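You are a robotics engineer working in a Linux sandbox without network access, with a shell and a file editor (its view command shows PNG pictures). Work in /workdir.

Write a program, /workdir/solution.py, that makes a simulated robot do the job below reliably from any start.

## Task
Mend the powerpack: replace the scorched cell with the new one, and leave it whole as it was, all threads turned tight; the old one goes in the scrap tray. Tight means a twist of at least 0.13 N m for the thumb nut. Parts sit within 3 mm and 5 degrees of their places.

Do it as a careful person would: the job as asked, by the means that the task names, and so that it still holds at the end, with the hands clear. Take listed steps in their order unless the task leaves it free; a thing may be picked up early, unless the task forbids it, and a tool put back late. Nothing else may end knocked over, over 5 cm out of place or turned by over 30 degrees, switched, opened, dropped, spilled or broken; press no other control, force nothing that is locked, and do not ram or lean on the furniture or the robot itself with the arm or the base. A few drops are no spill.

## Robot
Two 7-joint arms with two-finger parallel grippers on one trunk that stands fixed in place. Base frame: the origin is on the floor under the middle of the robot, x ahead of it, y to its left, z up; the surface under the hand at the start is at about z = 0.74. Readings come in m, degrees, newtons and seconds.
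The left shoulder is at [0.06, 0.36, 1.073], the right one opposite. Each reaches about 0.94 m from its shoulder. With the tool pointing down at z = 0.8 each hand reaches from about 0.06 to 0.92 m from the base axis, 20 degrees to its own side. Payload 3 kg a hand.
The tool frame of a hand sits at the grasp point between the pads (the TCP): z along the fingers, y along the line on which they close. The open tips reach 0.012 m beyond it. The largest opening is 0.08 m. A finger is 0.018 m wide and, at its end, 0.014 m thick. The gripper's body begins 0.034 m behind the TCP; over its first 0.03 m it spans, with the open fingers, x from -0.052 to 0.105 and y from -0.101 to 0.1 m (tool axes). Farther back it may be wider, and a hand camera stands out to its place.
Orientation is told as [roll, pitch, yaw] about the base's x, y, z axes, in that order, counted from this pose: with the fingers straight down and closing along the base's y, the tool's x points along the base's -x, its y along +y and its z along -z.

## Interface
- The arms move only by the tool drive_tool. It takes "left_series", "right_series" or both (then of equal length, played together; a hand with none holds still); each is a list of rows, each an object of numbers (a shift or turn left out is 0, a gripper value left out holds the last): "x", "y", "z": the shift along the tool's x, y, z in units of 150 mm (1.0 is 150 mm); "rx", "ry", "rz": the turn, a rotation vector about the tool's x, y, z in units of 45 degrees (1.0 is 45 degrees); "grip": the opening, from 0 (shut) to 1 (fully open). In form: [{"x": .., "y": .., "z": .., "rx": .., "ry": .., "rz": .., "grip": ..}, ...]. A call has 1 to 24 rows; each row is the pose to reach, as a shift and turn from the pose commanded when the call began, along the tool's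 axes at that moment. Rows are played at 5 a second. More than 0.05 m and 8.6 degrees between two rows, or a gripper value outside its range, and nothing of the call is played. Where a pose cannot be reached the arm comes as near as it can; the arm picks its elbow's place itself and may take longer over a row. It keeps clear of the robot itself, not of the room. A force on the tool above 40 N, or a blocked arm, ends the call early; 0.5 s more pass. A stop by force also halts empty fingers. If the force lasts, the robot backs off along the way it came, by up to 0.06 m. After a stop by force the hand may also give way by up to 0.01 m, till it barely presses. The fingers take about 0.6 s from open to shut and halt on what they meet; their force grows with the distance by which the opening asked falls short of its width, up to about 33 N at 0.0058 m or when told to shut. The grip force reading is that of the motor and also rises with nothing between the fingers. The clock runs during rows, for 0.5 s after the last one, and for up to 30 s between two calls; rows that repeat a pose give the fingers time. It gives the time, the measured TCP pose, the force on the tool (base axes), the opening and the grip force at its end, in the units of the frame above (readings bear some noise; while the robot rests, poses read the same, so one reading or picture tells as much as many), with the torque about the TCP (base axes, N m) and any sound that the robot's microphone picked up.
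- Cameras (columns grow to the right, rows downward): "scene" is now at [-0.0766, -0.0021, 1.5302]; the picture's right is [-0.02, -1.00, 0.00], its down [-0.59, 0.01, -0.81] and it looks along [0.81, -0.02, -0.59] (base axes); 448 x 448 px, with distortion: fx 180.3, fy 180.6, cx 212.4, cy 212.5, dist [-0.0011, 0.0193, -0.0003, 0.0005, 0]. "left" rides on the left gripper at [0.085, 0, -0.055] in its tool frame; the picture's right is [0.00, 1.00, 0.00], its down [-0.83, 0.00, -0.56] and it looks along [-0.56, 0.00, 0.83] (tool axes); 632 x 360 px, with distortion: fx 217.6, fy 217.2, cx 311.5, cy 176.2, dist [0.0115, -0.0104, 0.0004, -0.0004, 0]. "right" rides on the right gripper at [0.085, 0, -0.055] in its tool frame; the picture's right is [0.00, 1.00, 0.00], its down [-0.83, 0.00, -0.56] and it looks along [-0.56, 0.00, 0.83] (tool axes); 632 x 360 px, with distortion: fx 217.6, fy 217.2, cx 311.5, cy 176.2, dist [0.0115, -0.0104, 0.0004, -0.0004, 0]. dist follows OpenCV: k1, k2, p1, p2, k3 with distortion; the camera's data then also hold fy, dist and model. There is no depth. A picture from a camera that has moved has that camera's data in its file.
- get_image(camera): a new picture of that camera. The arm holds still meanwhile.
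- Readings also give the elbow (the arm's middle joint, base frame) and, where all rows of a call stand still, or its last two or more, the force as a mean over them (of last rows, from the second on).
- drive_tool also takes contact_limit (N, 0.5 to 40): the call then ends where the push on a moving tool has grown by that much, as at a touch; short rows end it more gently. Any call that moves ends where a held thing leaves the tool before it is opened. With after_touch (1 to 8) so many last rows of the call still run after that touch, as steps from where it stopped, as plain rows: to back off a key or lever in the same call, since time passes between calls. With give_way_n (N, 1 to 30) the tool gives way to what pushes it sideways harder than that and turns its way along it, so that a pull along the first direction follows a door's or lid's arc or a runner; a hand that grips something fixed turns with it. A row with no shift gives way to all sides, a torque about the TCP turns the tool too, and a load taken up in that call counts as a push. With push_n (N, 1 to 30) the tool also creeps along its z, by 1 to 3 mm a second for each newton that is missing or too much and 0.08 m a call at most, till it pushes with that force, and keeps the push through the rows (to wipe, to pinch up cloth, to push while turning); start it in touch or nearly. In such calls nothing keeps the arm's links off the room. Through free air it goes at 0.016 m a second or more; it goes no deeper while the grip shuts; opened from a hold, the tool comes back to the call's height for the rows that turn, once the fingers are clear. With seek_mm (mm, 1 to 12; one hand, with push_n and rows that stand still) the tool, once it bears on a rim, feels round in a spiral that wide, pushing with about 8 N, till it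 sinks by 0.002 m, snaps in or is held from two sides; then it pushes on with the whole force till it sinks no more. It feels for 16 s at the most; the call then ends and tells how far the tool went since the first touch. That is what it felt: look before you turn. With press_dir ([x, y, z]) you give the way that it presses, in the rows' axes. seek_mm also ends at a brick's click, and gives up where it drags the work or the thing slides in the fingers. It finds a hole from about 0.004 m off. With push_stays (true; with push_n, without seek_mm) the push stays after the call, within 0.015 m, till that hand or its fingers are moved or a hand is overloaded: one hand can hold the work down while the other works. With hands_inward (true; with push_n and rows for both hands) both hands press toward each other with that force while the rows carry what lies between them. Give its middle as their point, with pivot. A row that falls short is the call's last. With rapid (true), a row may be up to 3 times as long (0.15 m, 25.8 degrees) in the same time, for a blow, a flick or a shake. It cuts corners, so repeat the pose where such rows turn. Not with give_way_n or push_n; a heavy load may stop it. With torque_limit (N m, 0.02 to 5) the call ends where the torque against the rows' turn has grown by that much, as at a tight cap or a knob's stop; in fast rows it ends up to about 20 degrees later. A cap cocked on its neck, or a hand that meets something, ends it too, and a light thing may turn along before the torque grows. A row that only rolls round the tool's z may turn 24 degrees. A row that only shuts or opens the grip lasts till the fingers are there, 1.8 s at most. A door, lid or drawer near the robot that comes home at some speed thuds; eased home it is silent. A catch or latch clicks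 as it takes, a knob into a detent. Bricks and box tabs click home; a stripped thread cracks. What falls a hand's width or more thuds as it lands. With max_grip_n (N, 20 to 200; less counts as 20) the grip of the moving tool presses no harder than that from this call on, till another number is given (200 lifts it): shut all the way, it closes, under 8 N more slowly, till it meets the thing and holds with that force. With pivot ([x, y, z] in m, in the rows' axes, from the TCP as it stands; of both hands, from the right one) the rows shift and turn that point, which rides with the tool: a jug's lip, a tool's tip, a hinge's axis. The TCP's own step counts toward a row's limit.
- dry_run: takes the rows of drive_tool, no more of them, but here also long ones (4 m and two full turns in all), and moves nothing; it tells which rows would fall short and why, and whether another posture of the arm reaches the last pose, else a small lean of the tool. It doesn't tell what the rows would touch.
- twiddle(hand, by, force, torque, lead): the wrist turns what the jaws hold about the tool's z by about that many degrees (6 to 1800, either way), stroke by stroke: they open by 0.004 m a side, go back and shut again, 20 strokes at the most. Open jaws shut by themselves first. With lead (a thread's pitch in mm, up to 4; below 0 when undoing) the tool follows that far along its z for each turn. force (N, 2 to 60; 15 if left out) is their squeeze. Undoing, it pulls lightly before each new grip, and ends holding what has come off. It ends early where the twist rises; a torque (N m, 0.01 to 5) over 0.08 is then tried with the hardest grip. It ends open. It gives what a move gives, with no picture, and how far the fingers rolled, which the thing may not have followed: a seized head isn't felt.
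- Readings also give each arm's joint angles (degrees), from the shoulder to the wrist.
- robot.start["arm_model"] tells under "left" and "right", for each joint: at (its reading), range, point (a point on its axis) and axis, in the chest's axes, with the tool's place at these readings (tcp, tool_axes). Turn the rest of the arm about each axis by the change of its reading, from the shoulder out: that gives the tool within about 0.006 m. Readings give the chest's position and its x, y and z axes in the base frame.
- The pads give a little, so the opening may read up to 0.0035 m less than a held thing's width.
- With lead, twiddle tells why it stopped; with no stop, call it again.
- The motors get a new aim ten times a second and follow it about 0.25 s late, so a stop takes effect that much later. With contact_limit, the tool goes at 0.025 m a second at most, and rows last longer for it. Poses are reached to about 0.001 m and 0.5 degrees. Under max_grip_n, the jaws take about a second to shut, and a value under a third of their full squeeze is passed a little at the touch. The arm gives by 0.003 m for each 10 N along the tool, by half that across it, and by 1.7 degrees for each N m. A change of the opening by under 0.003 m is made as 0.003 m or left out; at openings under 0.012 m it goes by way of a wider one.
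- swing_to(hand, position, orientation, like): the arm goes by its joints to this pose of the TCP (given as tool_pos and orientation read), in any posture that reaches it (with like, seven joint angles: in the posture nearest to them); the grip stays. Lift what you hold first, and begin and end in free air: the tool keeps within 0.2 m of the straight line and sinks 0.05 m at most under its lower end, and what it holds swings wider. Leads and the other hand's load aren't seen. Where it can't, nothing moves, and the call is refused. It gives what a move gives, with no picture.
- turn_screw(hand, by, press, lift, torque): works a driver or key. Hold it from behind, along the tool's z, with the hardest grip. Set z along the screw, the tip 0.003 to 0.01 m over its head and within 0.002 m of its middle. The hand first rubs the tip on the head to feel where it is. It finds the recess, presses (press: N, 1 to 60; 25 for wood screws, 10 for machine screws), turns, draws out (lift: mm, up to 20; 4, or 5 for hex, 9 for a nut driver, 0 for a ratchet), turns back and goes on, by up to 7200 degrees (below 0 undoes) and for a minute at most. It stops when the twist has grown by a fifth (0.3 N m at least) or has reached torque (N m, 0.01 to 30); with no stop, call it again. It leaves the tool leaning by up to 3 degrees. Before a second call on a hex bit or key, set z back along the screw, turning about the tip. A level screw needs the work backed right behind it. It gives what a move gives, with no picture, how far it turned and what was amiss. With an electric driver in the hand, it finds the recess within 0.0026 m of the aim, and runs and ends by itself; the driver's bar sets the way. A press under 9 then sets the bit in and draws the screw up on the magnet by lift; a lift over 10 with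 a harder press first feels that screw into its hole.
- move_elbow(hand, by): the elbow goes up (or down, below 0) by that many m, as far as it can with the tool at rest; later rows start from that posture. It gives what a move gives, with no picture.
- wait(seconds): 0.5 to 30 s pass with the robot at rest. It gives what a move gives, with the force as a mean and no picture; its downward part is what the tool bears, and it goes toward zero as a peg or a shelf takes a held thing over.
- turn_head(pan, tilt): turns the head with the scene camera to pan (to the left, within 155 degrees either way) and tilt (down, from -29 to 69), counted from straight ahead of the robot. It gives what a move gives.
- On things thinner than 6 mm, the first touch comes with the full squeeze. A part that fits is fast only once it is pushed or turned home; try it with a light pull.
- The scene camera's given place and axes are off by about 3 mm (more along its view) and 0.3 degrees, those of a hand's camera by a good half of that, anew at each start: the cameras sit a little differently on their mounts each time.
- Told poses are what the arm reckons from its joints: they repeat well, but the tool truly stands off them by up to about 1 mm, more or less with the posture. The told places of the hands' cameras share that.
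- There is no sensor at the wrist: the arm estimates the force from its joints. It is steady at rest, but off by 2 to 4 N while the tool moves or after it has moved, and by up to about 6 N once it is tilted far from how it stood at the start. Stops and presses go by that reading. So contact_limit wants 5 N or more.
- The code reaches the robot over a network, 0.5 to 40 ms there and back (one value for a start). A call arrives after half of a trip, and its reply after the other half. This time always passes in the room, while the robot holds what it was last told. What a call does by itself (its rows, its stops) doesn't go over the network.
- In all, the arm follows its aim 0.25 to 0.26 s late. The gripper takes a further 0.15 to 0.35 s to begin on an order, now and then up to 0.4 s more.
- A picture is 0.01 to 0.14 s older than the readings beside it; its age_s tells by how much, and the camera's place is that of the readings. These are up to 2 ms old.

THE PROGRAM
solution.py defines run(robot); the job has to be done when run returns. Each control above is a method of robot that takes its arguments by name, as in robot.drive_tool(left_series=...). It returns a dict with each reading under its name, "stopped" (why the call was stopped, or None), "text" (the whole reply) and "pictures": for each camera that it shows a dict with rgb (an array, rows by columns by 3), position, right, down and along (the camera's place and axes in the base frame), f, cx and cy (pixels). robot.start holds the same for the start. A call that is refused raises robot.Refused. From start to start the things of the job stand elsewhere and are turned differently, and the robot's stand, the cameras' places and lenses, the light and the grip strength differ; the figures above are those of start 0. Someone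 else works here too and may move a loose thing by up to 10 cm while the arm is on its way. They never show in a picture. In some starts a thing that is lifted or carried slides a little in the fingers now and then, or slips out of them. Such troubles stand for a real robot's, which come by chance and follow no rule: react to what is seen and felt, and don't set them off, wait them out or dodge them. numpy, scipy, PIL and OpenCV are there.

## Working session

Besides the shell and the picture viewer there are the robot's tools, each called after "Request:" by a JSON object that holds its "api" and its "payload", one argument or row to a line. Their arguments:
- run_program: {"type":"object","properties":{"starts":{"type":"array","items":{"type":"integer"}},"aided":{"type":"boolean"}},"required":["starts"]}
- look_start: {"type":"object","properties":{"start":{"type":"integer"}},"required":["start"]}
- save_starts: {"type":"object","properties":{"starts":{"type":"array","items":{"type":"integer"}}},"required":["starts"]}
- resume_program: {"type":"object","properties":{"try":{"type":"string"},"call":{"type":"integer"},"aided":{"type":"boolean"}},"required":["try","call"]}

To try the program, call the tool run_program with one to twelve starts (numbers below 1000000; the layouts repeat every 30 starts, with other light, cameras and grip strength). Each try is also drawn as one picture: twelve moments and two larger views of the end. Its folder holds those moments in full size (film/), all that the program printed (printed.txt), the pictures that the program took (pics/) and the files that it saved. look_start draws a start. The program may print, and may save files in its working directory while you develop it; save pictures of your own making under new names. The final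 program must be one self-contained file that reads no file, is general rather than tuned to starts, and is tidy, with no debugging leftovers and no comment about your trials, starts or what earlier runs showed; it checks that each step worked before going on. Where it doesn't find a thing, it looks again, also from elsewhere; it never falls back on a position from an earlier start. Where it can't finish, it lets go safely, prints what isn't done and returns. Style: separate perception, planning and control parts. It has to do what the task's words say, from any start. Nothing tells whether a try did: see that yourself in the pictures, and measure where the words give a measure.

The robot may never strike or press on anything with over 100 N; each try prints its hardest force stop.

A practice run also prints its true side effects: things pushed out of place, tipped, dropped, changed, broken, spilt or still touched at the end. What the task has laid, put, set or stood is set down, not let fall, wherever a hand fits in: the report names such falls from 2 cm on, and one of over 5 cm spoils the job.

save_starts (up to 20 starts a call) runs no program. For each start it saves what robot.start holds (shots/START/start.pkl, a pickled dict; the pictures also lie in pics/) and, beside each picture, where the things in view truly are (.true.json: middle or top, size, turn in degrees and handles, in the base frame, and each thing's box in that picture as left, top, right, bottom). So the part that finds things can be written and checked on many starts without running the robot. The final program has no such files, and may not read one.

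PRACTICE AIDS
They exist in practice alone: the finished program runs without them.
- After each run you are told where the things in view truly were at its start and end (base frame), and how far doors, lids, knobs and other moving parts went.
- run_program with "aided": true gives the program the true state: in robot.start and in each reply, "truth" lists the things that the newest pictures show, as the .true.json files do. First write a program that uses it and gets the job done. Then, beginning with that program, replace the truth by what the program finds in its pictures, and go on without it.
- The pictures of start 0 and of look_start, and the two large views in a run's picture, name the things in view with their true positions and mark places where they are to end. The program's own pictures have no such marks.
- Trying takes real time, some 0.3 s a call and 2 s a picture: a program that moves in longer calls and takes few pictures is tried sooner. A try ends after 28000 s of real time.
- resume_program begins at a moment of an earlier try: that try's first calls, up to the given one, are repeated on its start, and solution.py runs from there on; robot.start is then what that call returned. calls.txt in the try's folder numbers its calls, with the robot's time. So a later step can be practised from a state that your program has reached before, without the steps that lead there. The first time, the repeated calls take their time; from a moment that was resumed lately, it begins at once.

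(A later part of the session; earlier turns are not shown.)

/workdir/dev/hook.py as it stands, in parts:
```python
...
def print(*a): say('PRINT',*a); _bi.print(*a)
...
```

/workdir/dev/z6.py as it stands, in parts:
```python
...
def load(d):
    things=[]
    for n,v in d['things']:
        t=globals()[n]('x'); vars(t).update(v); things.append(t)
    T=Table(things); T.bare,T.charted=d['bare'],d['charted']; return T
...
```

Request:
{"api": "run_program", "payload": {
  "starts": [200,201,202,203,204,205,206,207,208,209,210,211]
}}

```text
start 200: the program ran to its end; ended at 1328 s after 397 calls; force stops 0; side effects: none; picture: runs/056_start200/film.png
truly, at the start (base frame, m): cell frame middle [0.563, -0.045, 0.81], turned -90.0 degrees; contact lid middle [0.563, -0.045, 0.822], turned -90.0 degrees; new cell middle [0.661, -0.089, 0.773], turned -42.0 degrees; thumb nut middle [0.563, 0.018, 0.836], turned -90.0 degrees; thumb nut middle [0.563, -0.108, 0.836], turned -90.0 degrees; scrap tray top [0.585, -0.195, 0.744], turned -90.0 degrees; orange keycap middle [0.594, 0.192, 0.745], turned -90.0 degrees; grey keycap middle [0.646, 0.192, 0.745], turned -97.0 degrees; grey keycap middle [0.594, 0.24, 0.745], turned -90.0 degrees; orange keycap middle [0.646, 0.24, 0.745], turned -97.0 degrees; cell stand middle [0.563, 0.105, 0.751], turned -90.0 degrees; teal keycap middle [0.593, 0.288, 0.745], turned -83.0 degrees; teal keycap middle [0.646, 0.288, 0.745], turned -83.0 degrees; black knob middle [0.725, 0.255, 0.748], turned -90.0 degrees; swab tube middle [0.47, -0.294, 0.785], turned -90.0 degrees; lens fluid bottle middle [0.48, -0.347, 0.774], turned -90.0 degrees
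truly, at the end (base frame, m): cell frame middle [0.562, -0.046, 0.81], turned -91.0 degrees; contact lid middle [0.562, -0.046, 0.822], turned -91.0 degrees; battery cell middle [0.563, -0.012, 0.781], turned -91.0 degrees; battery cell middle [0.562, -0.035, 0.781], turned -91.0 degrees; new cell middle [0.562, -0.057, 0.781], turned -12.0 degrees; battery cell middle [0.562, -0.08, 0.781], turned -91.0 degrees; thumb nut middle [0.563, 0.017, 0.836], turned 113.0 degrees; thumb nut middle [0.562, -0.109, 0.836], turned 144.0 degrees; scorched cell middle [0.585, -0.192, 0.777], turned -90.0 degrees; scrap tray top [0.585, -0.195, 0.744], turned -90.0 degrees; screen spray middle [0.39, -0.444, 0.795], turned -90.0 degrees; air blower middle [0.385, -0.377, 0.798], turned -90.0 degrees; putty pot middle [0.475, -0.417, 0.769], turned -90.0 degrees; red lens brush middle [0.38, -0.312, 0.788], turned -90.0 degrees; lens fluid bottle middle [0.48, -0.347, 0.774], turned -90.0 degrees; swab tube middle [0.47, -0.294, 0.785], turned -90.0 degrees
The powerpack is mended.

start 201: the program ran to its end; ended at 1364 s after 425 calls; force stops 0; side effects: none; picture: runs/056_start201/film.png
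truly, at the start (base frame, m): cell frame middle [0.513, 0.105, 0.81], turned -90.0 degrees; contact lid middle [0.513, 0.105, 0.822], turned -90.0 degrees; new cell middle [0.6, 0.086, 0.773], turned 167.0 degrees; thumb nut middle [0.513, 0.168, 0.836], turned -90.0 degrees; thumb nut middle [0.513, 0.042, 0.836], turned -90.0 degrees; scrap tray top [0.535, -0.045, 0.744], turned -90.0 degrees; cell stand middle [0.513, 0.255, 0.751], turned -90.0 degrees; orange keycap middle [0.544, 0.342, 0.745], turned -90.0 degrees; grey keycap middle [0.596, 0.342, 0.745], turned -97.0 degrees; grey keycap middle [0.544, 0.39, 0.745], turned -90.0 degrees; powerpack base middle [0.513, 0.105, 0.79], turned -90.0 degrees; orange keycap middle [0.596, 0.39, 0.745], turned -97.0 degrees; teal keycap middle [0.544, 0.438, 0.745], turned -83.0 degrees; green cloth middle [0.755, -0.297, 0.758], its own corners [[0.816, -0.201, 0.743], [0.733, -0.269, 0.741], [0.672, -0.402, 0.741], [0.827, -0.275, 0.741]], 22% lying open; teal keycap middle [0.596, 0.438, 0.745], turned -83.0 degrees; scrap tray middle [0.535, -0.045, 0.752], turned -90.0 degrees
truly, at the end (base frame, m): cell frame middle [0.512, 0.105, 0.81], turned -90.0 degrees; contact lid middle [0.512, 0.105, 0.822], turned -90.0 degrees; battery cell middle [0.512, 0.139, 0.781], turned -90.0 degrees; battery cell middle [0.512, 0.117, 0.781], turned -90.0 degrees; new cell middle [0.512, 0.094, 0.781], turned -178.0 degrees; battery cell middle [0.512, 0.071, 0.781], turned -90.0 degrees; thumb nut middle [0.512, 0.168, 0.836], turned -75.0 degrees; thumb nut middle [0.512, 0.042, 0.836], turned 49.0 degrees; scorched cell middle [0.535, -0.043, 0.777], turned -90.0 degrees; scrap tray top [0.535, -0.045, 0.744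], turned -90.0 degrees; screen spray middle [0.34, -0.294, 0.795], turned -90.0 degrees; keypad base middle [0.545, 0.59, 0.755], turned -90.0 degrees; putty pot middle [0.425, -0.267, 0.769], turned -90.0 degrees; air blower middle [0.335, -0.227, 0.798], turned -90.0 degrees; teal keycap middle [0.544, 0.438, 0.745], turned -83.0 degrees; grey keycap middle [0.544, 0.39, 0.745], turned -90.0 degrees
The powerpack is mended.

start 202: the program ran to its end; ended at 1379 s after 411 calls; force stops 0; side effects: none; picture: runs/056_start202/film.png
truly, at the start (base frame, m): cell frame middle [0.563, -0.095, 0.81], turned -90.0 degrees; contact lid middle [0.563, -0.095, 0.822], turned -90.0 degrees; new cell middle [0.491, 0.012, 0.773], turned -101.0 degrees; thumb nut middle [0.563, -0.032, 0.836], turned -90.0 degrees; thumb nut middle [0.563, -0.158, 0.836], turned -90.0 degrees; scrap tray top [0.467, -0.108, 0.744], turned 98.0 degrees; swab tube middle [0.47, -0.344, 0.785], turned -90.0 degrees; lens fluid bottle middle [0.48, -0.397, 0.774], turned -90.0 degrees; grey keycap middle [0.646, 0.142, 0.745], turned -97.0 degrees; orange keycap middle [0.594, 0.142, 0.745], turned -90.0 degrees; orange keycap middle [0.646, 0.19, 0.745], turned -97.0 degrees; grey keycap middle [0.594, 0.19, 0.745], turned -90.0 degrees; cell stand middle [0.563, 0.055, 0.751], turned -90.0 degrees; cleaning caddy middle [0.483, -0.422, 0.752], turned -90.0 degrees; black knob middle [0.725, 0.205, 0.748], turned -90.0 degrees; teal keycap middle [0.646, 0.238, 0.745], turned -83.0 degrees
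truly, at the end (base frame, m): cell frame middle [0.563, -0.095, 0.81], turned -90.0 degrees; contact lid middle [0.563, -0.095, 0.822], turned -90.0 degrees; battery cell middle [0.563, -0.062, 0.781], turned -90.0 degrees; battery cell middle [0.563, -0.084, 0.781], turned -90.0 degrees; new cell middle [0.563, -0.106, 0.781], turned -116.0 degrees; battery cell middle [0.563, -0.129, 0.781], turned -90.0 degrees; thumb nut middle [0.563, -0.032, 0.836], turned -89.0 degrees; thumb nut middle [0.563, -0.158, 0.836], turned -134.0 degrees; scorched cell middle [0.467, -0.106, 0.777], turned -90.0 degrees; scrap tray top [0.467, -0.108, 0.744], turned 98.0 degrees; screen spray middle [0.39, -0.494, 0.795], turned -90.0 degrees; air blower middle [0.385, -0.427, 0.798], turned -90.0 degrees; red lens brush middle [0.38, -0.362, 0.788], turned -90.0 degrees; putty pot middle [0.475, -0.467, 0.769], turned -90.0 degrees; lens fluid bottle middle [0.48, -0.397, 0.774], turned -90.0 degrees; swab tube middle [0.47, -0.344, 0.785], turned -90.0 degrees
The powerpack is mended.

start 203: the program ran to its end; ended at 1335 s after 404 calls; force stops 0; side effects: none; picture: runs/056_start203/film.png
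truly, at the start (base frame, m): cell frame middle [0.563, 0.105, 0.81], turned -90.0 degrees; contact lid middle [0.563, 0.105, 0.822], turned -90.0 degrees; new cell middle [0.466, 0.157, 0.773], turned -65.0 degrees; thumb nut middle [0.563, 0.168, 0.836], turned -90.0 degrees; thumb nut middle [0.563, 0.042, 0.836], turned -90.0 degrees; scrap tray top [0.612, -0.035, 0.744], turned -77.0 degrees; swab tube middle [0.47, -0.144, 0.785], turned -90.0 degrees; lens fluid bottle middle [0.48, -0.197, 0.774], turned -90.0 degrees; scrap tray middle [0.612, -0.035, 0.752], turned -77.0 degrees; cleaning caddy middle [0.483, -0.222, 0.752], turned -90.0 degrees; red lens brush middle [0.38, -0.162, 0.788], turned -90.0 degrees; putty pot middle [0.475, -0.267, 0.769], turned -90.0 degrees; air blower middle [0.385, -0.227, 0.798], turned -90.0 degrees; powerpack base middle [0.563, 0.105, 0.79], turned -90.0 degrees; screen spray middle [0.39, -0.294, 0.795], turned -90.0 degrees; cell stand middle [0.563, 0.255, 0.751], turned -90.0 degrees
truly, at the end (base frame, m): cell frame middle [0.563, 0.107, 0.81], turned -90.0 degrees; contact lid middle [0.563, 0.107, 0.822], turned -90.0 degrees; battery cell middle [0.563, 0.14, 0.781], turned -91.0 degrees; battery cell middle [0.563, 0.118, 0.781], turned -91.0 degrees; new cell middle [0.562, 0.096, 0.781], turned -35.0 degrees; battery cell middle [0.562, 0.073, 0.781], turned -91.0 degrees; thumb nut middle [0.563, 0.17, 0.836], turned 113.0 degrees; thumb nut middle [0.562, 0.044, 0.836], turned -79.0 degrees; scorched cell middle [0.612, -0.033, 0.777], turned -90.0 degrees; scrap tray top [0.612, -0.035, 0.744], turned -77.0 degrees; screen spray middle [0.39, -0.294, 0.795], turned -90.0 degrees; putty pot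 middle [0.475, -0.267, 0.769], turned -90.0 degrees; air blower middle [0.385, -0.227, 0.798], turned -90.0 degrees; keypad base middle [0.595, 0.59, 0.755], turned -90.0 degrees
The powerpack is mended.

start 204: the program ran to its end; ended at 1524 s after 536 calls; force stops 0; side effects: none; picture: runs/056_start204/film.png
truly, at the start (base frame, m): contact lid middle [0.513, 0.005, 0.822], turned -90.0 degrees; new cell middle [0.451, 0.112, 0.773], turned 92.0 degrees; thumb nut middle [0.513, 0.068, 0.836], turned -90.0 degrees; thumb nut middle [0.513, -0.058, 0.836], turned -90.0 degrees; scrap tray top [0.535, -0.145, 0.744], turned -90.0 degrees; swab tube middle [0.42, -0.244, 0.785], turned -90.0 degrees; lens fluid bottle middle [0.43, -0.297, 0.774], turned -90.0 degrees; scrap tray middle [0.535, -0.145, 0.752], turned -90.0 degrees; cleaning caddy middle [0.433, -0.322, 0.752], turned -90.0 degrees; red lens brush middle [0.33, -0.262, 0.788], turned -90.0 degrees; putty pot middle [0.425, -0.367, 0.769], turned -90.0 degrees; air blower middle [0.335, -0.327, 0.798], turned -90.0 degrees; grey keycap middle [0.596, 0.242, 0.745], turned -97.0 degrees; orange keycap middle [0.596, 0.29, 0.745], turned -97.0 degrees; orange keycap middle [0.544, 0.242, 0.745], turned -90.0 degrees; black knob middle [0.675, 0.305, 0.748], turned -90.0 degrees
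truly, at the end (base frame, m): cell frame middle [0.514, 0.004, 0.81], turned -90.0 degrees; contact lid middle [0.514, 0.004, 0.822], turned -90.0 degrees; battery cell middle [0.513, 0.038, 0.781], turned -90.0 degrees; battery cell middle [0.513, 0.016, 0.781], turned -89.0 degrees; new cell middle [0.513, -0.007, 0.781], turned 77.0 degrees; battery cell middle [0.514, -0.029, 0.781], turned -89.0 degrees; thumb nut middle [0.513, 0.067, 0.836], turned -92.0 degrees; thumb nut middle [0.514, -0.059, 0.836], turned 139.0 degrees; scorched cell middle [0.536, -0.143, 0.777], turned -87.0 degrees; scrap tray top [0.535, -0.145, 0.744], turned -90.0 degrees; screen spray middle [0.34, -0.394, 0.795], turned -90.0 degrees; putty pot middle [0.425, -0.367, 0.769], turned -90.0 degrees; air blower middle [0.335, -0.327, 0.798], turned -90.0 degrees; red lens brush middle [0.33, -0.262, 0.788], turned -90.0 degrees; lens fluid bottle middle [0.43, -0.297, 0.774], turned -90.0 degrees; swab tube middle [0.42, -0.244, 0.785], turned -90.0 degrees
While trying to put the scorched cell in the tray: the scorched cell has left the fingers.
While trying to put the lid back: the lid has left the fingers.
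The powerpack is mended.

start 205: the program ran to its end; ended at 1323 s after 397 calls; force stops 0; side effects: none; picture: runs/056_start205/film.png
truly, at the start (base frame, m): cell frame middle [0.613, 0.005, 0.81], turned -90.0 degrees; contact lid middle [0.613, 0.005, 0.822], turned -90.0 degrees; battery cell middle [0.613, 0.039, 0.781], turned -90.0 degrees; battery cell middle [0.613, 0.016, 0.781], turned -90.0 degrees; new cell middle [0.517, 0.173, 0.773], turned 72.0 degrees; battery cell middle [0.613, -0.029, 0.781], turned -90.0 degrees; thumb nut middle [0.613, 0.068, 0.836], turned -90.0 degrees; thumb nut middle [0.613, -0.058, 0.836], turned -90.0 degrees; scorched cell middle [0.613, -0.006, 0.781], turned -90.0 degrees; scrap tray top [0.524, 0.006, 0.744], turned 11.0 degrees; swab tube middle [0.52, -0.244, 0.785], turned -90.0 degrees; red lens brush middle [0.43, -0.262, 0.788], turned -90.0 degrees; lens fluid bottle middle [0.53, -0.297, 0.774], turned -90.0 degrees; air blower middle [0.435, -0.327, 0.798], turned -90.0 degrees; putty pot middle [0.525, -0.367, 0.769], turned -90.0 degrees; cleaning caddy middle [0.533, -0.322, 0.752], turned -90.0 degrees
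truly, at the end (base frame, m): cell frame middle [0.613, 0.005, 0.81], turned -90.0 degrees; contact lid middle [0.613, 0.005, 0.822], turned -90.0 degrees; battery cell middle [0.613, 0.039, 0.781], turned -90.0 degrees; battery cell middle [0.613, 0.016, 0.781], turned -89.0 degrees; new cell middle [0.613, -0.006, 0.781], turned 72.0 degrees; battery cell middle [0.613, -0.029, 0.781], turned -90.0 degrees; thumb nut middle [0.613, 0.068, 0.836], turned -66.0 degrees; thumb nut middle [0.613, -0.058, 0.836], turned -81.0 degrees; scorched cell middle [0.523, 0.008, 0.777], turned -90.0 degrees; scrap tray top [0.524, 0.006, 0.744], turned 11.0 degrees; screen spray middle [0.44, -0.394, 0.795], turned -90.0 degrees; air blower middle [0.435, -0.327, 0.798], turned -90.0 degrees; putty pot middle [0.525, -0.367, 0.769], turned -90.0 degrees; red lens brush middle [0.43, -0.262, 0.788], turned -90.0 degrees; lens fluid bottle middle [0.53, -0.297, 0.774], turned -90.0 degrees; swab tube middle [0.52, -0.244, 0.785], turned -90.0 degrees
The powerpack is mended.

start 206: the program ran to its end; ended at 1371 s after 406 calls; force stops 0; side effects: none; picture: runs/056_start206/film.png
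truly, at the start (base frame, m): cell frame middle [0.513, -0.045, 0.81], turned -90.0 degrees; contact lid middle [0.513, -0.045, 0.822], turned -90.0 degrees; new cell middle [0.447, 0.139, 0.773], turned -64.0 degrees; thumb nut middle [0.513, 0.018, 0.836], turned -90.0 degrees; thumb nut middle [0.513, -0.108, 0.836], turned -90.0 degrees; scrap tray top [0.535, -0.195, 0.744], turned -90.0 degrees; scrap tray middle [0.535, -0.195, 0.752], turned -90.0 degrees; black knob middle [0.675, 0.255, 0.748], turned -90.0 degrees; teal keycap middle [0.596, 0.288, 0.745], turned -83.0 degrees; orange keycap middle [0.596, 0.24, 0.745], turned -97.0 degrees; swab tube middle [0.42, -0.294, 0.785], turned -90.0 degrees; grey keycap middle [0.596, 0.192, 0.745], turned -97.0 degrees; teal keycap middle [0.544, 0.288, 0.745], turned -83.0 degrees; grey keycap middle [0.544, 0.24, 0.745], turned -90.0 degrees; orange keycap middle [0.544, 0.192, 0.745], turned -90.0 degrees; cleaning caddy middle [0.433, -0.372, 0.752], turned -90.0 degrees
truly, at the end (base frame, m): cell frame middle [0.511, -0.046, 0.81], turned -90.0 degrees; contact lid middle [0.511, -0.046, 0.822], turned -90.0 degrees; battery cell middle [0.511, -0.012, 0.781], turned -89.0 degrees; battery cell middle [0.511, -0.035, 0.781], turned -90.0 degrees; new cell middle [0.511, -0.057, 0.781], turned -63.0 degrees; battery cell middle [0.511, -0.08, 0.781], turned -90.0 degrees; thumb nut middle [0.512, 0.017, 0.836], turned -77.0 degrees; thumb nut middle [0.511, -0.109, 0.836], turned 106.0 degrees; scorched cell middle [0.536, -0.192, 0.777], turned -90.0 degrees; scrap tray top [0.535, -0.195, 0.744], turned -90.0 degrees; screen spray middle [0.34, -0.444, 0.795], turned -90.0 degrees; air blower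 middle [0.335, -0.377, 0.798], turned -90.0 degrees; putty pot middle [0.425, -0.417, 0.769], turned -90.0 degrees; red lens brush middle [0.33, -0.312, 0.788], turned -90.0 degrees; lens fluid bottle middle [0.43, -0.347, 0.774], turned -90.0 degrees; swab tube middle [0.42, -0.294, 0.785], turned -90.0 degrees
The powerpack is mended.

start 207: the program ran to its end; ended at 1265 s after 354 calls; force stops 0; side effects: none; picture: runs/056_start207/film.png
truly, at the start (base frame, m): cell frame middle [0.563, 0.055, 0.81], turned -90.0 degrees; contact lid middle [0.563, 0.055, 0.822], turned -90.0 degrees; new cell middle [0.487, 0.138, 0.773], turned -27.0 degrees; thumb nut middle [0.563, 0.118, 0.836], turned -90.0 degrees; thumb nut middle [0.563, -0.008, 0.836], turned -90.0 degrees; scrap tray top [0.585, -0.095, 0.744], turned -90.0 degrees; swab tube middle [0.47, -0.194, 0.785], turned -90.0 degrees; lens fluid bottle middle [0.48, -0.247, 0.774], turned -90.0 degrees; cleaning caddy middle [0.483, -0.272, 0.752], turned -90.0 degrees; putty pot middle [0.475, -0.317, 0.769], turned -90.0 degrees; red lens brush middle [0.38, -0.212, 0.788], turned -90.0 degrees; scrap tray middle [0.585, -0.095, 0.752], turned -90.0 degrees; air blower middle [0.385, -0.277, 0.798], turned -90.0 degrees; screen spray middle [0.39, -0.344, 0.795], turned -90.0 degrees; orange keycap middle [0.593, 0.292, 0.745], turned -90.0 degrees; grey keycap middle [0.593, 0.34, 0.745], turned -90.0 degrees
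truly, at the end (base frame, m): cell frame middle [0.563, 0.055, 0.81], turned -91.0 degrees; contact lid middle [0.563, 0.055, 0.822], turned -91.0 degrees; battery cell middle [0.564, 0.088, 0.781], turned -90.0 degrees; battery cell middle [0.563, 0.066, 0.781], turned -91.0 degrees; new cell middle [0.563, 0.044, 0.781], turned -57.0 degrees; battery cell middle [0.563, 0.021, 0.781], turned -91.0 degrees; thumb nut middle [0.564, 0.118, 0.836], turned -129.0 degrees; thumb nut middle [0.562, -0.008, 0.836], turned 138.0 degrees; scorched cell middle [0.585, -0.092, 0.777], turned -90.0 degrees; scrap tray top [0.585, -0.095, 0.744], turned -90.0 degrees; screen spray middle [0.39, -0.344, 0.795], turned -90.0 degrees; air blower middle [0.385, -0.277, 0.798], turned -90.0 degrees; putty pot middle [0.475, -0.317, 0.769], turned -90.0 degrees; red lens brush middle [0.38, -0.212, 0.788], turned -90.0 degrees; keypad base middle [0.595, 0.54, 0.755], turned -90.0 degrees; lens fluid bottle middle [0.48, -0.247, 0.774], turned -90.0 degrees
The powerpack is mended.

start 208: the program ran to its end; ended at 1601 s after 577 calls; force stops 0; side effects: none; picture: runs/056_start208/film.png
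truly, at the start (base frame, m): cell frame middle [0.513, -0.045, 0.81], turned -90.0 degrees; contact lid middle [0.513, -0.045, 0.822], turned -90.0 degrees; new cell middle [0.624, 0.093, 0.773], turned 33.0 degrees; thumb nut middle [0.513, 0.018, 0.836], turned -90.0 degrees; thumb nut middle [0.513, -0.108, 0.836], turned -90.0 degrees; scrap tray top [0.513, -0.192, 0.744], turned 62.0 degrees; swab tube middle [0.42, -0.294, 0.785], turned -90.0 degrees; lens fluid bottle middle [0.43, -0.347, 0.774], turned -90.0 degrees; cleaning caddy middle [0.433, -0.372, 0.752], turned -90.0 degrees; putty pot middle [0.425, -0.417, 0.769], turned -90.0 degrees; orange keycap middle [0.544, 0.192, 0.745], turned -90.0 degrees; grey keycap middle [0.544, 0.24, 0.745], turned -90.0 degrees; cell stand middle [0.513, 0.105, 0.751], turned -90.0 degrees; teal keycap middle [0.543, 0.288, 0.745], turned -83.0 degrees; grey keycap middle [0.596, 0.192, 0.745], turned -97.0 degrees; orange keycap middle [0.596, 0.24, 0.745], turned -97.0 degrees
truly, at the end (base frame, m): cell frame middle [0.513, -0.045, 0.81], turned -90.0 degrees; contact lid middle [0.513, -0.046, 0.822], turned -90.0 degrees; battery cell middle [0.513, -0.012, 0.781], turned -90.0 degrees; battery cell middle [0.513, -0.034, 0.781], turned -90.0 degrees; new cell middle [0.513, -0.057, 0.781], turned 33.0 degrees; battery cell middle [0.513, -0.079, 0.781], turned -91.0 degrees; thumb nut middle [0.514, 0.018, 0.836], turned -68.0 degrees; thumb nut middle [0.513, -0.108, 0.836], turned 136.0 degrees; scorched cell middle [0.513, -0.19, 0.777], turned -80.0 degrees; scrap tray top [0.513, -0.192, 0.744], turned 62.0 degrees; screen spray middle [0.34, -0.444, 0.795], turned -90.0 degrees; air blower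 middle [0.335, -0.377, 0.798], turned -90.0 degrees; putty pot middle [0.425, -0.417, 0.769], turned -90.0 degrees; red lens brush middle [0.33, -0.312, 0.788], turned -90.0 degrees; lens fluid bottle middle [0.43, -0.347, 0.774], turned -90.0 degrees; swab tube middle [0.42, -0.294, 0.785], turned -90.0 degrees
While trying to take the lid off: the lid has left the fingers.
While trying to take the frame off: the frame has left the fingers.
While trying to put the new cell in: the new cell does not go into its place.
While trying to put the frame back: the fingers met something on the way down.
The powerpack is mended.

start 209: the program ran to its end; ended at 1255 s after 344 calls; force stops 0; side effects: none; picture: runs/056_start209/film.png
truly, at the start (base frame, m): cell frame middle [0.563, 0.105, 0.81], turned -90.0 degrees; contact lid middle [0.563, 0.105, 0.822], turned -90.0 degrees; new cell middle [0.49, 0.217, 0.773], turned 7.0 degrees; thumb nut middle [0.563, 0.168, 0.836], turned -90.0 degrees; thumb nut middle [0.563, 0.042, 0.836], turned -90.0 degrees; scrap tray top [0.572, -0.041, 0.744], turned 177.0 degrees; swab tube middle [0.47, -0.144, 0.785], turned -90.0 degrees; grey keycap middle [0.594, 0.39, 0.745], turned -90.0 degrees; scrap tray middle [0.572, -0.041, 0.752], turned 177.0 degrees; orange keycap middle [0.594, 0.342, 0.745], turned -90.0 degrees; lens fluid bottle middle [0.48, -0.197, 0.774], turned -90.0 degrees; teal keycap middle [0.594, 0.438, 0.745], turned -83.0 degrees; orange keycap middle [0.646, 0.39, 0.745], turned -97.0 degrees; cleaning caddy middle [0.483, -0.222, 0.752], turned -90.0 degrees; grey keycap middle [0.646, 0.342, 0.745], turned -97.0 degrees; cell stand middle [0.563, 0.255, 0.751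], turned -90.0 degrees
truly, at the end (base frame, m): cell frame middle [0.563, 0.105, 0.81], turned -90.0 degrees; contact lid middle [0.563, 0.105, 0.822], turned -90.0 degrees; battery cell middle [0.563, 0.138, 0.781], turned -90.0 degrees; battery cell middle [0.563, 0.116, 0.781], turned -90.0 degrees; new cell middle [0.563, 0.094, 0.781], turned 7.0 degrees; battery cell middle [0.563, 0.071, 0.781], turned -90.0 degrees; thumb nut middle [0.563, 0.168, 0.836], turned -72.0 degrees; thumb nut middle [0.563, 0.042, 0.836], turned 141.0 degrees; scorched cell middle [0.572, -0.039, 0.777], turned -90.0 degrees; scrap tray top [0.572, -0.041, 0.744], turned 177.0 degrees; screen spray middle [0.39, -0.294, 0.795], turned -90.0 degrees; putty pot middle [0.475, -0.267, 0.769], turned -90.0 degrees; air blower middle [0.385, -0.227, 0.798], turned -90.0 degrees; keypad base middle [0.595, 0.59, 0.755], turned -90.0 degrees
The powerpack is mended.

start 210: the program ran to its end; ended at 1329 s after 395 calls; force stops 0; side effects: none; picture: runs/056_start210/film.png
truly, at the start (base frame, m): cell frame middle [0.613, -0.095, 0.81], turned -90.0 degrees; contact lid middle [0.613, -0.095, 0.822], turned -90.0 degrees; battery cell middle [0.613, -0.061, 0.781], turned -90.0 degrees; battery cell middle [0.613, -0.084, 0.781], turned -90.0 degrees; new cell middle [0.534, -0.098, 0.773], turned 146.0 degrees; battery cell middle [0.613, -0.129, 0.781], turned -90.0 degrees; thumb nut middle [0.613, -0.032, 0.836], turned -90.0 degrees; thumb nut middle [0.613, -0.158, 0.836], turned -90.0 degrees; scorched cell middle [0.613, -0.106, 0.781], turned -90.0 degrees; scrap tray top [0.528, 0.032, 0.744], turned 3.0 degrees; swab tube middle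 [0.52, -0.344, 0.785], turned -90.0 degrees; red lens brush middle [0.43, -0.362, 0.788], turned -90.0 degrees; lens fluid bottle middle [0.53, -0.397, 0.774], turned -90.0 degrees; air blower middle [0.435, -0.427, 0.798], turned -90.0 degrees; grey keycap middle [0.644, 0.19, 0.745], turned -90.0 degrees; orange keycap middle [0.644, 0.142, 0.745], turned -90.0 degrees
truly, at the end (base frame, m): cell frame middle [0.614, -0.097, 0.81], turned -90.0 degrees; contact lid middle [0.614, -0.097, 0.822], turned -90.0 degrees; battery cell middle [0.614, -0.063, 0.781], turned -90.0 degrees; battery cell middle [0.614, -0.086, 0.781], turned -90.0 degrees; new cell middle [0.614, -0.108, 0.781], turned 146.0 degrees; battery cell middle [0.614, -0.131, 0.781], turned -91.0 degrees; thumb nut middle [0.614, -0.034, 0.836], turned -67.0 degrees; thumb nut middle [0.614, -0.16, 0.836], turned 106.0 degrees; scorched cell middle [0.528, 0.033, 0.777], turned -90.0 degrees; scrap tray top [0.528, 0.032, 0.744], turned 3.0 degrees; screen spray middle [0.44, -0.494, 0.795], turned -90.0 degrees; air blower middle [0.435, -0.427, 0.798], turned -90.0 degrees; red lens brush middle [0.43, -0.362, 0.788], turned -90.0 degrees; putty pot middle [0.525, -0.467, 0.769], turned -90.0 degrees; swab tube middle [0.52, -0.344, 0.785], turned -90.0 degrees; lens fluid bottle middle [0.53, -0.397, 0.774], turned -90.0 degrees
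The powerpack is mended.

start 211: the program ran to its end; ended at 1367 s after 409 calls; force stops 0; side effects: none; picture: runs/056_start211/film.png
truly, at the start (base frame, m): cell frame middle [0.563, -0.045, 0.81], turned -90.0 degrees; contact lid middle [0.563, -0.045, 0.822], turned -90.0 degrees; battery cell middle [0.563, -0.011, 0.781], turned -90.0 degrees; battery cell middle [0.563, -0.034, 0.781], turned -90.0 degrees; new cell middle [0.443, 0.103, 0.773], turned 100.0 degrees; thumb nut middle [0.563, 0.018, 0.836], turned -90.0 degrees; thumb nut middle [0.563, -0.108, 0.836], turned -90.0 degrees; scrap tray top [0.585, -0.195, 0.744], turned -90.0 degrees; swab tube middle [0.47, -0.294, 0.785], turned -90.0 degrees; lens fluid bottle middle [0.48, -0.347, 0.774], turned -90.0 degrees; red lens brush middle [0.38, -0.312, 0.788], turned -90.0 degrees; cleaning caddy middle [0.483, -0.372, 0.752], turned -90.0 degrees; putty pot middle [0.475, -0.417, 0.769], turned -90.0 degrees; air blower middle [0.385, -0.377, 0.798], turned -90.0 degrees; scrap tray middle [0.585, -0.195, 0.752], turned -90.0 degrees; screen spray middle [0.39, -0.444, 0.795], turned -90.0 degrees
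truly, at the end (base frame, m): cell frame middle [0.564, -0.045, 0.81], turned -90.0 degrees; contact lid middle [0.564, -0.045, 0.822], turned -90.0 degrees; battery cell middle [0.564, -0.011, 0.781], turned -89.0 degrees; battery cell middle [0.564, -0.034, 0.781], turned -90.0 degrees; new cell middle [0.564, -0.056, 0.781], turned 100.0 degrees; battery cell middle [0.564, -0.079, 0.781], turned -90.0 degrees; thumb nut middle [0.564, 0.018, 0.836], turned -68.0 degrees; thumb nut middle [0.564, -0.108, 0.836], turned 22.0 degrees; scorched cell middle [0.586, -0.192, 0.777], turned -90.0 degrees; scrap tray top [0.585, -0.195, 0.744], turned -90.0 degrees; screen spray middle [0.39, -0.444, 0.795], turned -90.0 degrees; air blower middle [0.385, -0.377, 0.798], turned -90.0 degrees; putty pot middle [0.475, -0.417, 0.769], turned -90.0 degrees; red lens brush middle [0.38, -0.312, 0.788], turned -90.0 degrees; lens fluid bottle middle [0.48, -0.347, 0.774], turned -90.0 degrees; swab tube middle [0.47, -0.294, 0.785], turned -90.0 degrees
The powerpack is mended.
```

```bash
cd /workdir; cp solution.py old/solution_056.py; cp -r src old/src14; ls runs/056_start208 runs/056_start208/film; cat runs/056_start208/printed.txt; python3 - <<'EOF'
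import cv2,glob,numpy as np
ims=[]
for s in range(200,212):
    im=cv2.imread(f'runs/056_start{s}/film.png'); print(im.shape) if s==200 else None
EOF
```

```text
runs/056_start208:
calls.txt
film
film.png
pics
printed.txt
solution.py

runs/056_start208/film:
00_0s.png
01_48s.png
02_73s.png
03_262s.png
04_368s.png
05_519s.png
06_642s.png
07_753s.png
08_881s.png
09_1029s.png
10_1375s.png
11_1601s.png
While trying to take the lid off: the lid has left the fingers.
While trying to take the frame off: the frame has left the fingers.
While trying to put the new cell in: the new cell does not go into its place.
While trying to put the frame back: the fingers met something on the way down.
The powerpack is mended.
(1000, 1280, 3)
```

View /workdir/runs/056_start208/film.png

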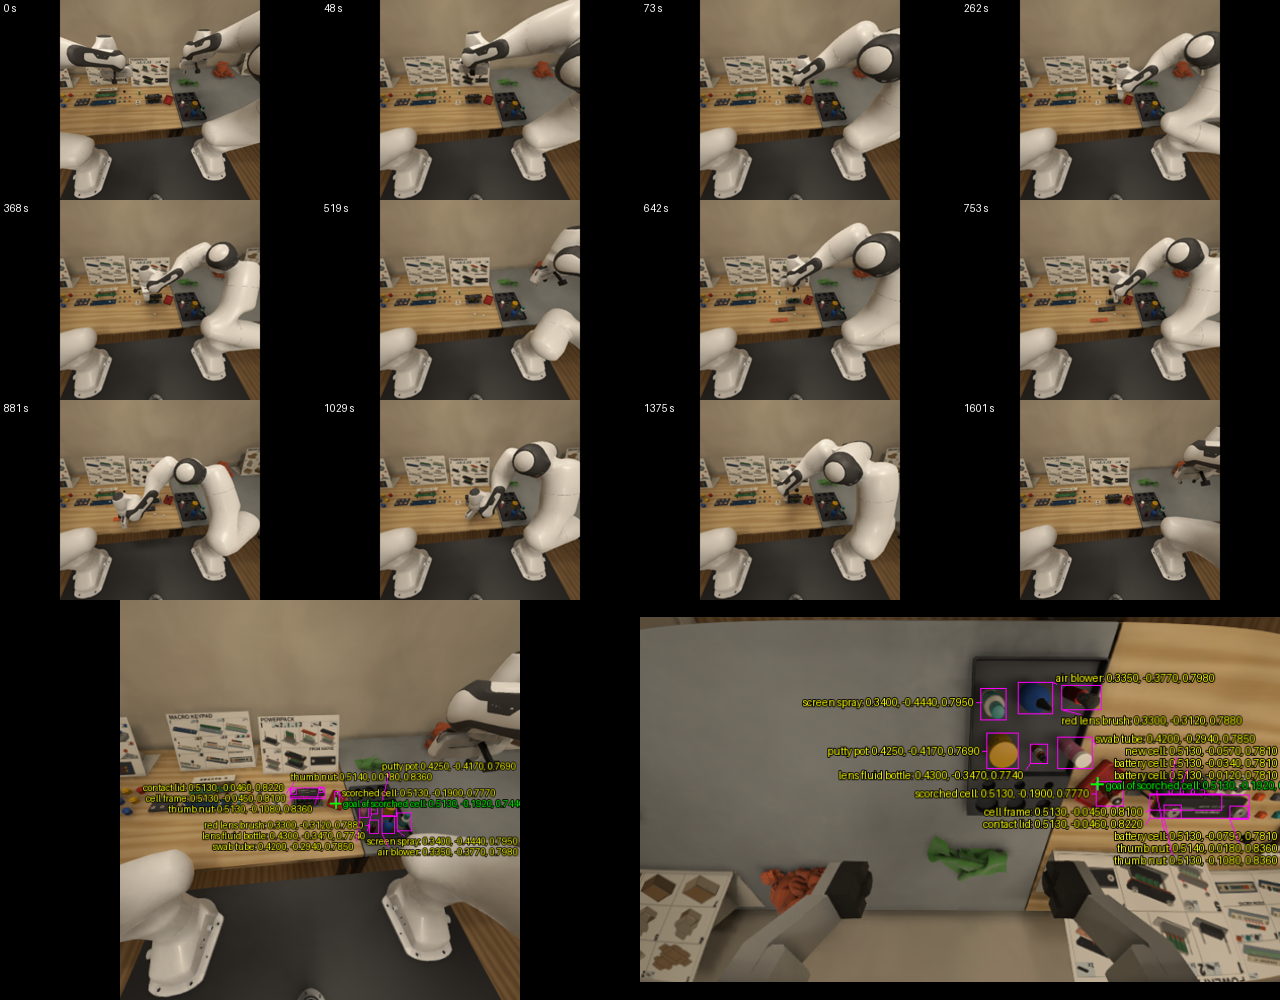

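```bash
cd /workdir; head -3 runs/056_start208/calls.txt; awk '$2>600 && $2<960' runs/056_start208/calls.txt | awk '{printf "%s:%s:%s ", $1,$2,substr($4,1,3)}'; echo; ls runs/056_start208/pics | grep png | tr '\n' ' '; cat runs/056_start208/pics/040_right.json | head -40; cat mont.py
```

```text
1 1.2 s drive_tool
2 4.3 s drive_tool
3 5.2 s move_elbow
140:604.5:dri 141:605.2:dri 142:605.3:get 143:606.8:dri 144:608.7:dri 145:610.9:dri 146:611.8:dri 147:613.7:dri 148:614.9:dri 149:617.0:dri 150:618.5:dri 151:620.5:dri 152:620.5:get 153:621.7:dri 154:626.7:dri 155:626.7:get 156:627.7:dri 157:630.8:dri 158:631.9:dri 159:633.0:dri 160:634.9:dri 161:636.1:dri 162:636.1:get 163:637.5:dri 164:637.5:get 165:638.7:dri 166:642.1:dri 167:642.1:get 168:646.3:dri 169:647.4:dri 170:648.8:dri 171:648.8:get 172:650.6:dri 173:651.6:dri 174:653.5:dri 175:654.7:dri 176:656.0:dri 177:658.0:dri 178:659.9:dri 179:659.9:get 180:661.6:dri 181:662.5:dri 182:662.6:get 183:663.6:dri 184:667.9:dri 185:670.9:dri 186:672.0:dri 187:673.5:dri 188:673.6:get 189:674.6:dri 190:675.5:dri 191:676.4:dri 192:679.5:dri 193:680.6:dri 194:682.2:dri 195:682.2:get 196:683.2:dri 197:684.2:dri 198:685.1:dri 199:688.1:dri 200:689.2:dri 201:690.7:dri 202:690.8:get 203:691.8:dri 204:695.0:dri 205:696.1:dri 206:697.7:dri 207:697.7:get 208:698.8:dri 209:699.7:dri 210:700.6:dri 211:703.8:dri 212:704.9:dri 213:706.5:dri 214:706.5:get 215:707.5:dri 216:708.5:dri 217:711.4:dri 218:712.5:dri 219:714.0:dri 220:714.1:get 221:715.1:dri 222:716.1:dri 223:717.0:dri 224:719.8:dri 225:721.0:dri 226:722.1:dri 227:723.6:dri 228:723.7:get 229:724.7:dri 230:725.7:dri 231:726.6:dri 232:728.7:dri 233:729.9:dri 234:731.0:dri 235:731.1:get 236:732.1:dri 237:733.0:dri 238:734.0:dri 239:737.0:dri 240:738.1:dri 241:739.6:dri 242:739.7:get 243:740.7:dri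 244:741.6:dri 245:744.8:dri 246:745.9:dri 247:747.5:dri 248:747.5:get 249:748.5:dri 250:749.5:dri 251:752.6:dri 252:753.7:dri 253:755.2:dri 254:755.3:get 255:756.3:dri 256:757.3:dri 257:758.2:dri 258:761.3:dri 259:762.4:dri 260:764.0:dri 261:764.0:get 262:765.1:dri 263:766.0:dri 264:767.0:dri 265:770.0:dri 266:771.0:dri 267:772.6:dri 268:772.6:get 269:773.7:dri 270:774.6:dri 271:775.6:dri 272:778.3:dri 273:779.8:dri 274:780.9:dri 275:782.4:dri 276:782.4:get 277:783.5:dri 278:784.4:dri 279:785.4:dri 280:787.4:dri 281:788.6:dri 282:789.7:dri 283:791.2:dri 284:791.3:get 285:794.0:dri 286:798.4:dri 287:798.4:get 288:799.6:dri 289:801.2:dri 290:802.3:dri 291:803.2:dri 292:805.1:dri 293:806.7:dri 294:806.7:get 295:808.0:dri 296:809.1:dri 297:812.3:dri 298:812.3:get 299:816.5:dri 300:817.7:dri 301:819.0:dri 302:819.0:get 303:820.9:dri 304:821.8:dri 305:822.8:dri 306:823.7:dri 307:825.6:dri 308:826.8:dri 309:828.1:dri 310:830.4:dri 311:832.6:dri 312:832.6:get 313:834.3:dri 314:835.3:dri 315:835.3:get 316:836.4:dri 317:840.5:dri 318:841.5:dri 319:842.4:dri 320:846.8:dri 321:847.9:dri 322:849.0:dri 323:850.2:dri 324:851.3:dri 325:854.6:dri 326:854.7:get 327:858.9:dri 328:860.0:dri 329:862.2:dri 330:862.2:get 331:863.6:dri 332:866.5:dri 333:867.5:dri 334:869.2:dri 335:870.2:dri 336:871.7:dri 337:874.0:dri 338:875.2:dri 339:879.6:dri 340:881.1:dri 341:882.2:dri 342:883.6:dri 343:884.7:dri 344:887.9:dri 345:887.9:get 346:889.9:dri 347:893.1:dri 348:893.1:get 349:894.7:dri 350:896.1:dri 351:897.8:dri 352:897.9:get 353:899.4:dri 354:899.4:get 355:900.8:dri 356:903.9:dri 357:904.9:dri 358:905.8:dri 359:907.7:dri 360:909.4:dri 361:910.7:dri 362:912.7:dri 363:915.8:dri 364:915.9:get 365:918.0:dri 366:918.9:dri 367:919.0:get 368:920.0:dri 369:921.0:dri 370:921.9:dri 371:926.8:dri 372:927.9:dri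 373:929.1:dri 374:930.2:dri 375:931.4:dri 376:934.5:dri 377:934.5:get 378:938.8:dri 379:940.0:dri 380:942.1:dri 381:942.1:get 382:943.7:dri 383:944.9:dri 384:949.2:dri 385:950.1:dri 386:951.1:dri 387:952.0:dri 388:953.9:dri 389:955.6:dri 390:956.9:dri 391:958.7:dri 392:958.7:get 
000_left.png 000_right.png 000_scene.png 007_right.png 010_right.png 012_right.png 014_right.png 019_right.png 022_right.png 026_right.png 030_right.png 034_right.png 053_right.png 058_right.png 065_right.png 069_right.png 090_right.png 093_right.png 100_right.png 110_right.png 122_right.png 127_right.png 130_right.png 134_right.png 146_right.png 153_right.png 156_right.png 160_right.png 171_right.png 174_right.png 181_right.png 183_right.png 187_right.png 191_right.png 199_right.png 202_right.png 208_right.png 216_right.png 223_right.png 228_right.png 235_right.png 242_right.png 250_right.png 257_right.png 264_right.png 270_right.png 277_right.png 284_right.png 291_right.png 299_right.png 307_right.png 311_right.png 318_right.png 322_right.png 326_right.png 336_right.png 339_right.png 351_right.png 355_right.png 371_right.png 374_right.png 378_right.png 380_right.png 390_right.png 393_right.png 404_right.png 408_right.png 419_right.png 422_right.png 432_right.png 436_right.png 447_right.png 450_right.png 459_right.png 462_right.png 466_right.png 475_right.png 478_right.png 497_right.png 501_right.png 509_right.png 512_right.png 530_right.png 541_right.png 576_right.png 601_right.png 604_right.png 606_right.png 609_right.png import cv2,sys,numpy as np
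def mont(files,cols,scale=1.0,crop=None,out='v/m.png',label=True):
    ims=[]
    for f in files:
        im=cv2.imread(f) if isinstance(f,str) else f
        if crop: im=im[crop[1]:crop[3],crop[0]:crop[2]]
        im=cv2.resize(im,None,fx=scale,fy=scale,interpolation=cv2.INTER_CUBIC if scale>1 else cv2.INTER_AREA)
        if label and isinstance(f,str): cv2.putText(im,f[-34:],(2,12),0,0.4,(0,255,255),1)
        ims.append(im)
    h=max(i.shape[0] for i in ims); w=max(i.shape[1] for i in ims)
    rows=(len(ims)+cols-1)//cols
    M=np.zeros((rows*h,cols*w,3),np.uint8)
    for k,i in enumerate(ims):
        r,c=divmod(k,cols); M[r*h:r*h+i.shape[0],c*w:c*w+i.shape[1]]=i
    cv2.imwrite(out,M)
if __name__=='__main__':
    import argparse
    p=argparse.ArgumentParser(); p.add_argument('files',nargs='+'); p.add_argument('-c',type=int,default=2); p.add_argument('-s',type=float,default=1); p.add_argument('-o',default='v/m.png'); p.add_argument('--crop',type=int,nargs=4)
    a=p.parse_args(); mont(a.files,a.c,a.s,a.crop,a.o)cat: runs/056_start208/pics/040_right.json: No such file or directory
```

```bash
cd /workdir/runs/056_start208/pics; python3 ../../../mont.py 199_right.png 202_right.png 208_right.png 216_right.png 257_right.png 307_right.png 311_right.png 318_right.png 322_right.png 326_right.png 336_right.png 339_right.png -c 3 -s 0.85 -o /workdir/v/m.png; for n in 199 202 208 216 223 257 307 311 318 322 326 336 339; do python3 -c "
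import json;d=json.load(open('${n}_right.json'));print($n,d['position'],d['right'])"; done
```

```text
199 [0.5975, -0.1304, 1.0062] [-1.0, -0.0004, 0.0008]
202 [0.508, -0.1415, 0.9826] [-1.0, -0.0094, -0.0048]
208 [0.5075, -0.1414, 0.8967] [-1.0, -0.0019, -0.0063]
216 [0.5079, -0.1396, 0.8974] [-1.0, -0.0105, 0.0024]
223 [0.5056, -0.1411, 0.8972] [-1.0, -0.0013, 0.0007]
257 [0.5073, -0.1384, 0.8974] [-1.0, -0.0056, 0.0007]
307 [0.5096, -0.1381, 0.9818] [-1.0, -0.0052, 0.0046]
311 [0.3414, -0.2806, 0.8968] [-1.0, 0.0035, 0.0003]
318 [0.342, -0.2812, 0.9063] [-1.0, 0.0027, 0.0049]
322 [0.4323, -0.0454, 0.9743] [-0.0083, 1.0, -0.0034]
326 [0.3393, -0.2874, 0.9171] [-1.0, -0.0047, -0.0003]
336 [0.4182, -0.1333, 1.0067] [-1.0, -0.0026, 0.0019]
339 [0.5091, -0.1435, 0.9817] [-0.9999, -0.0122, -0.0022]
```

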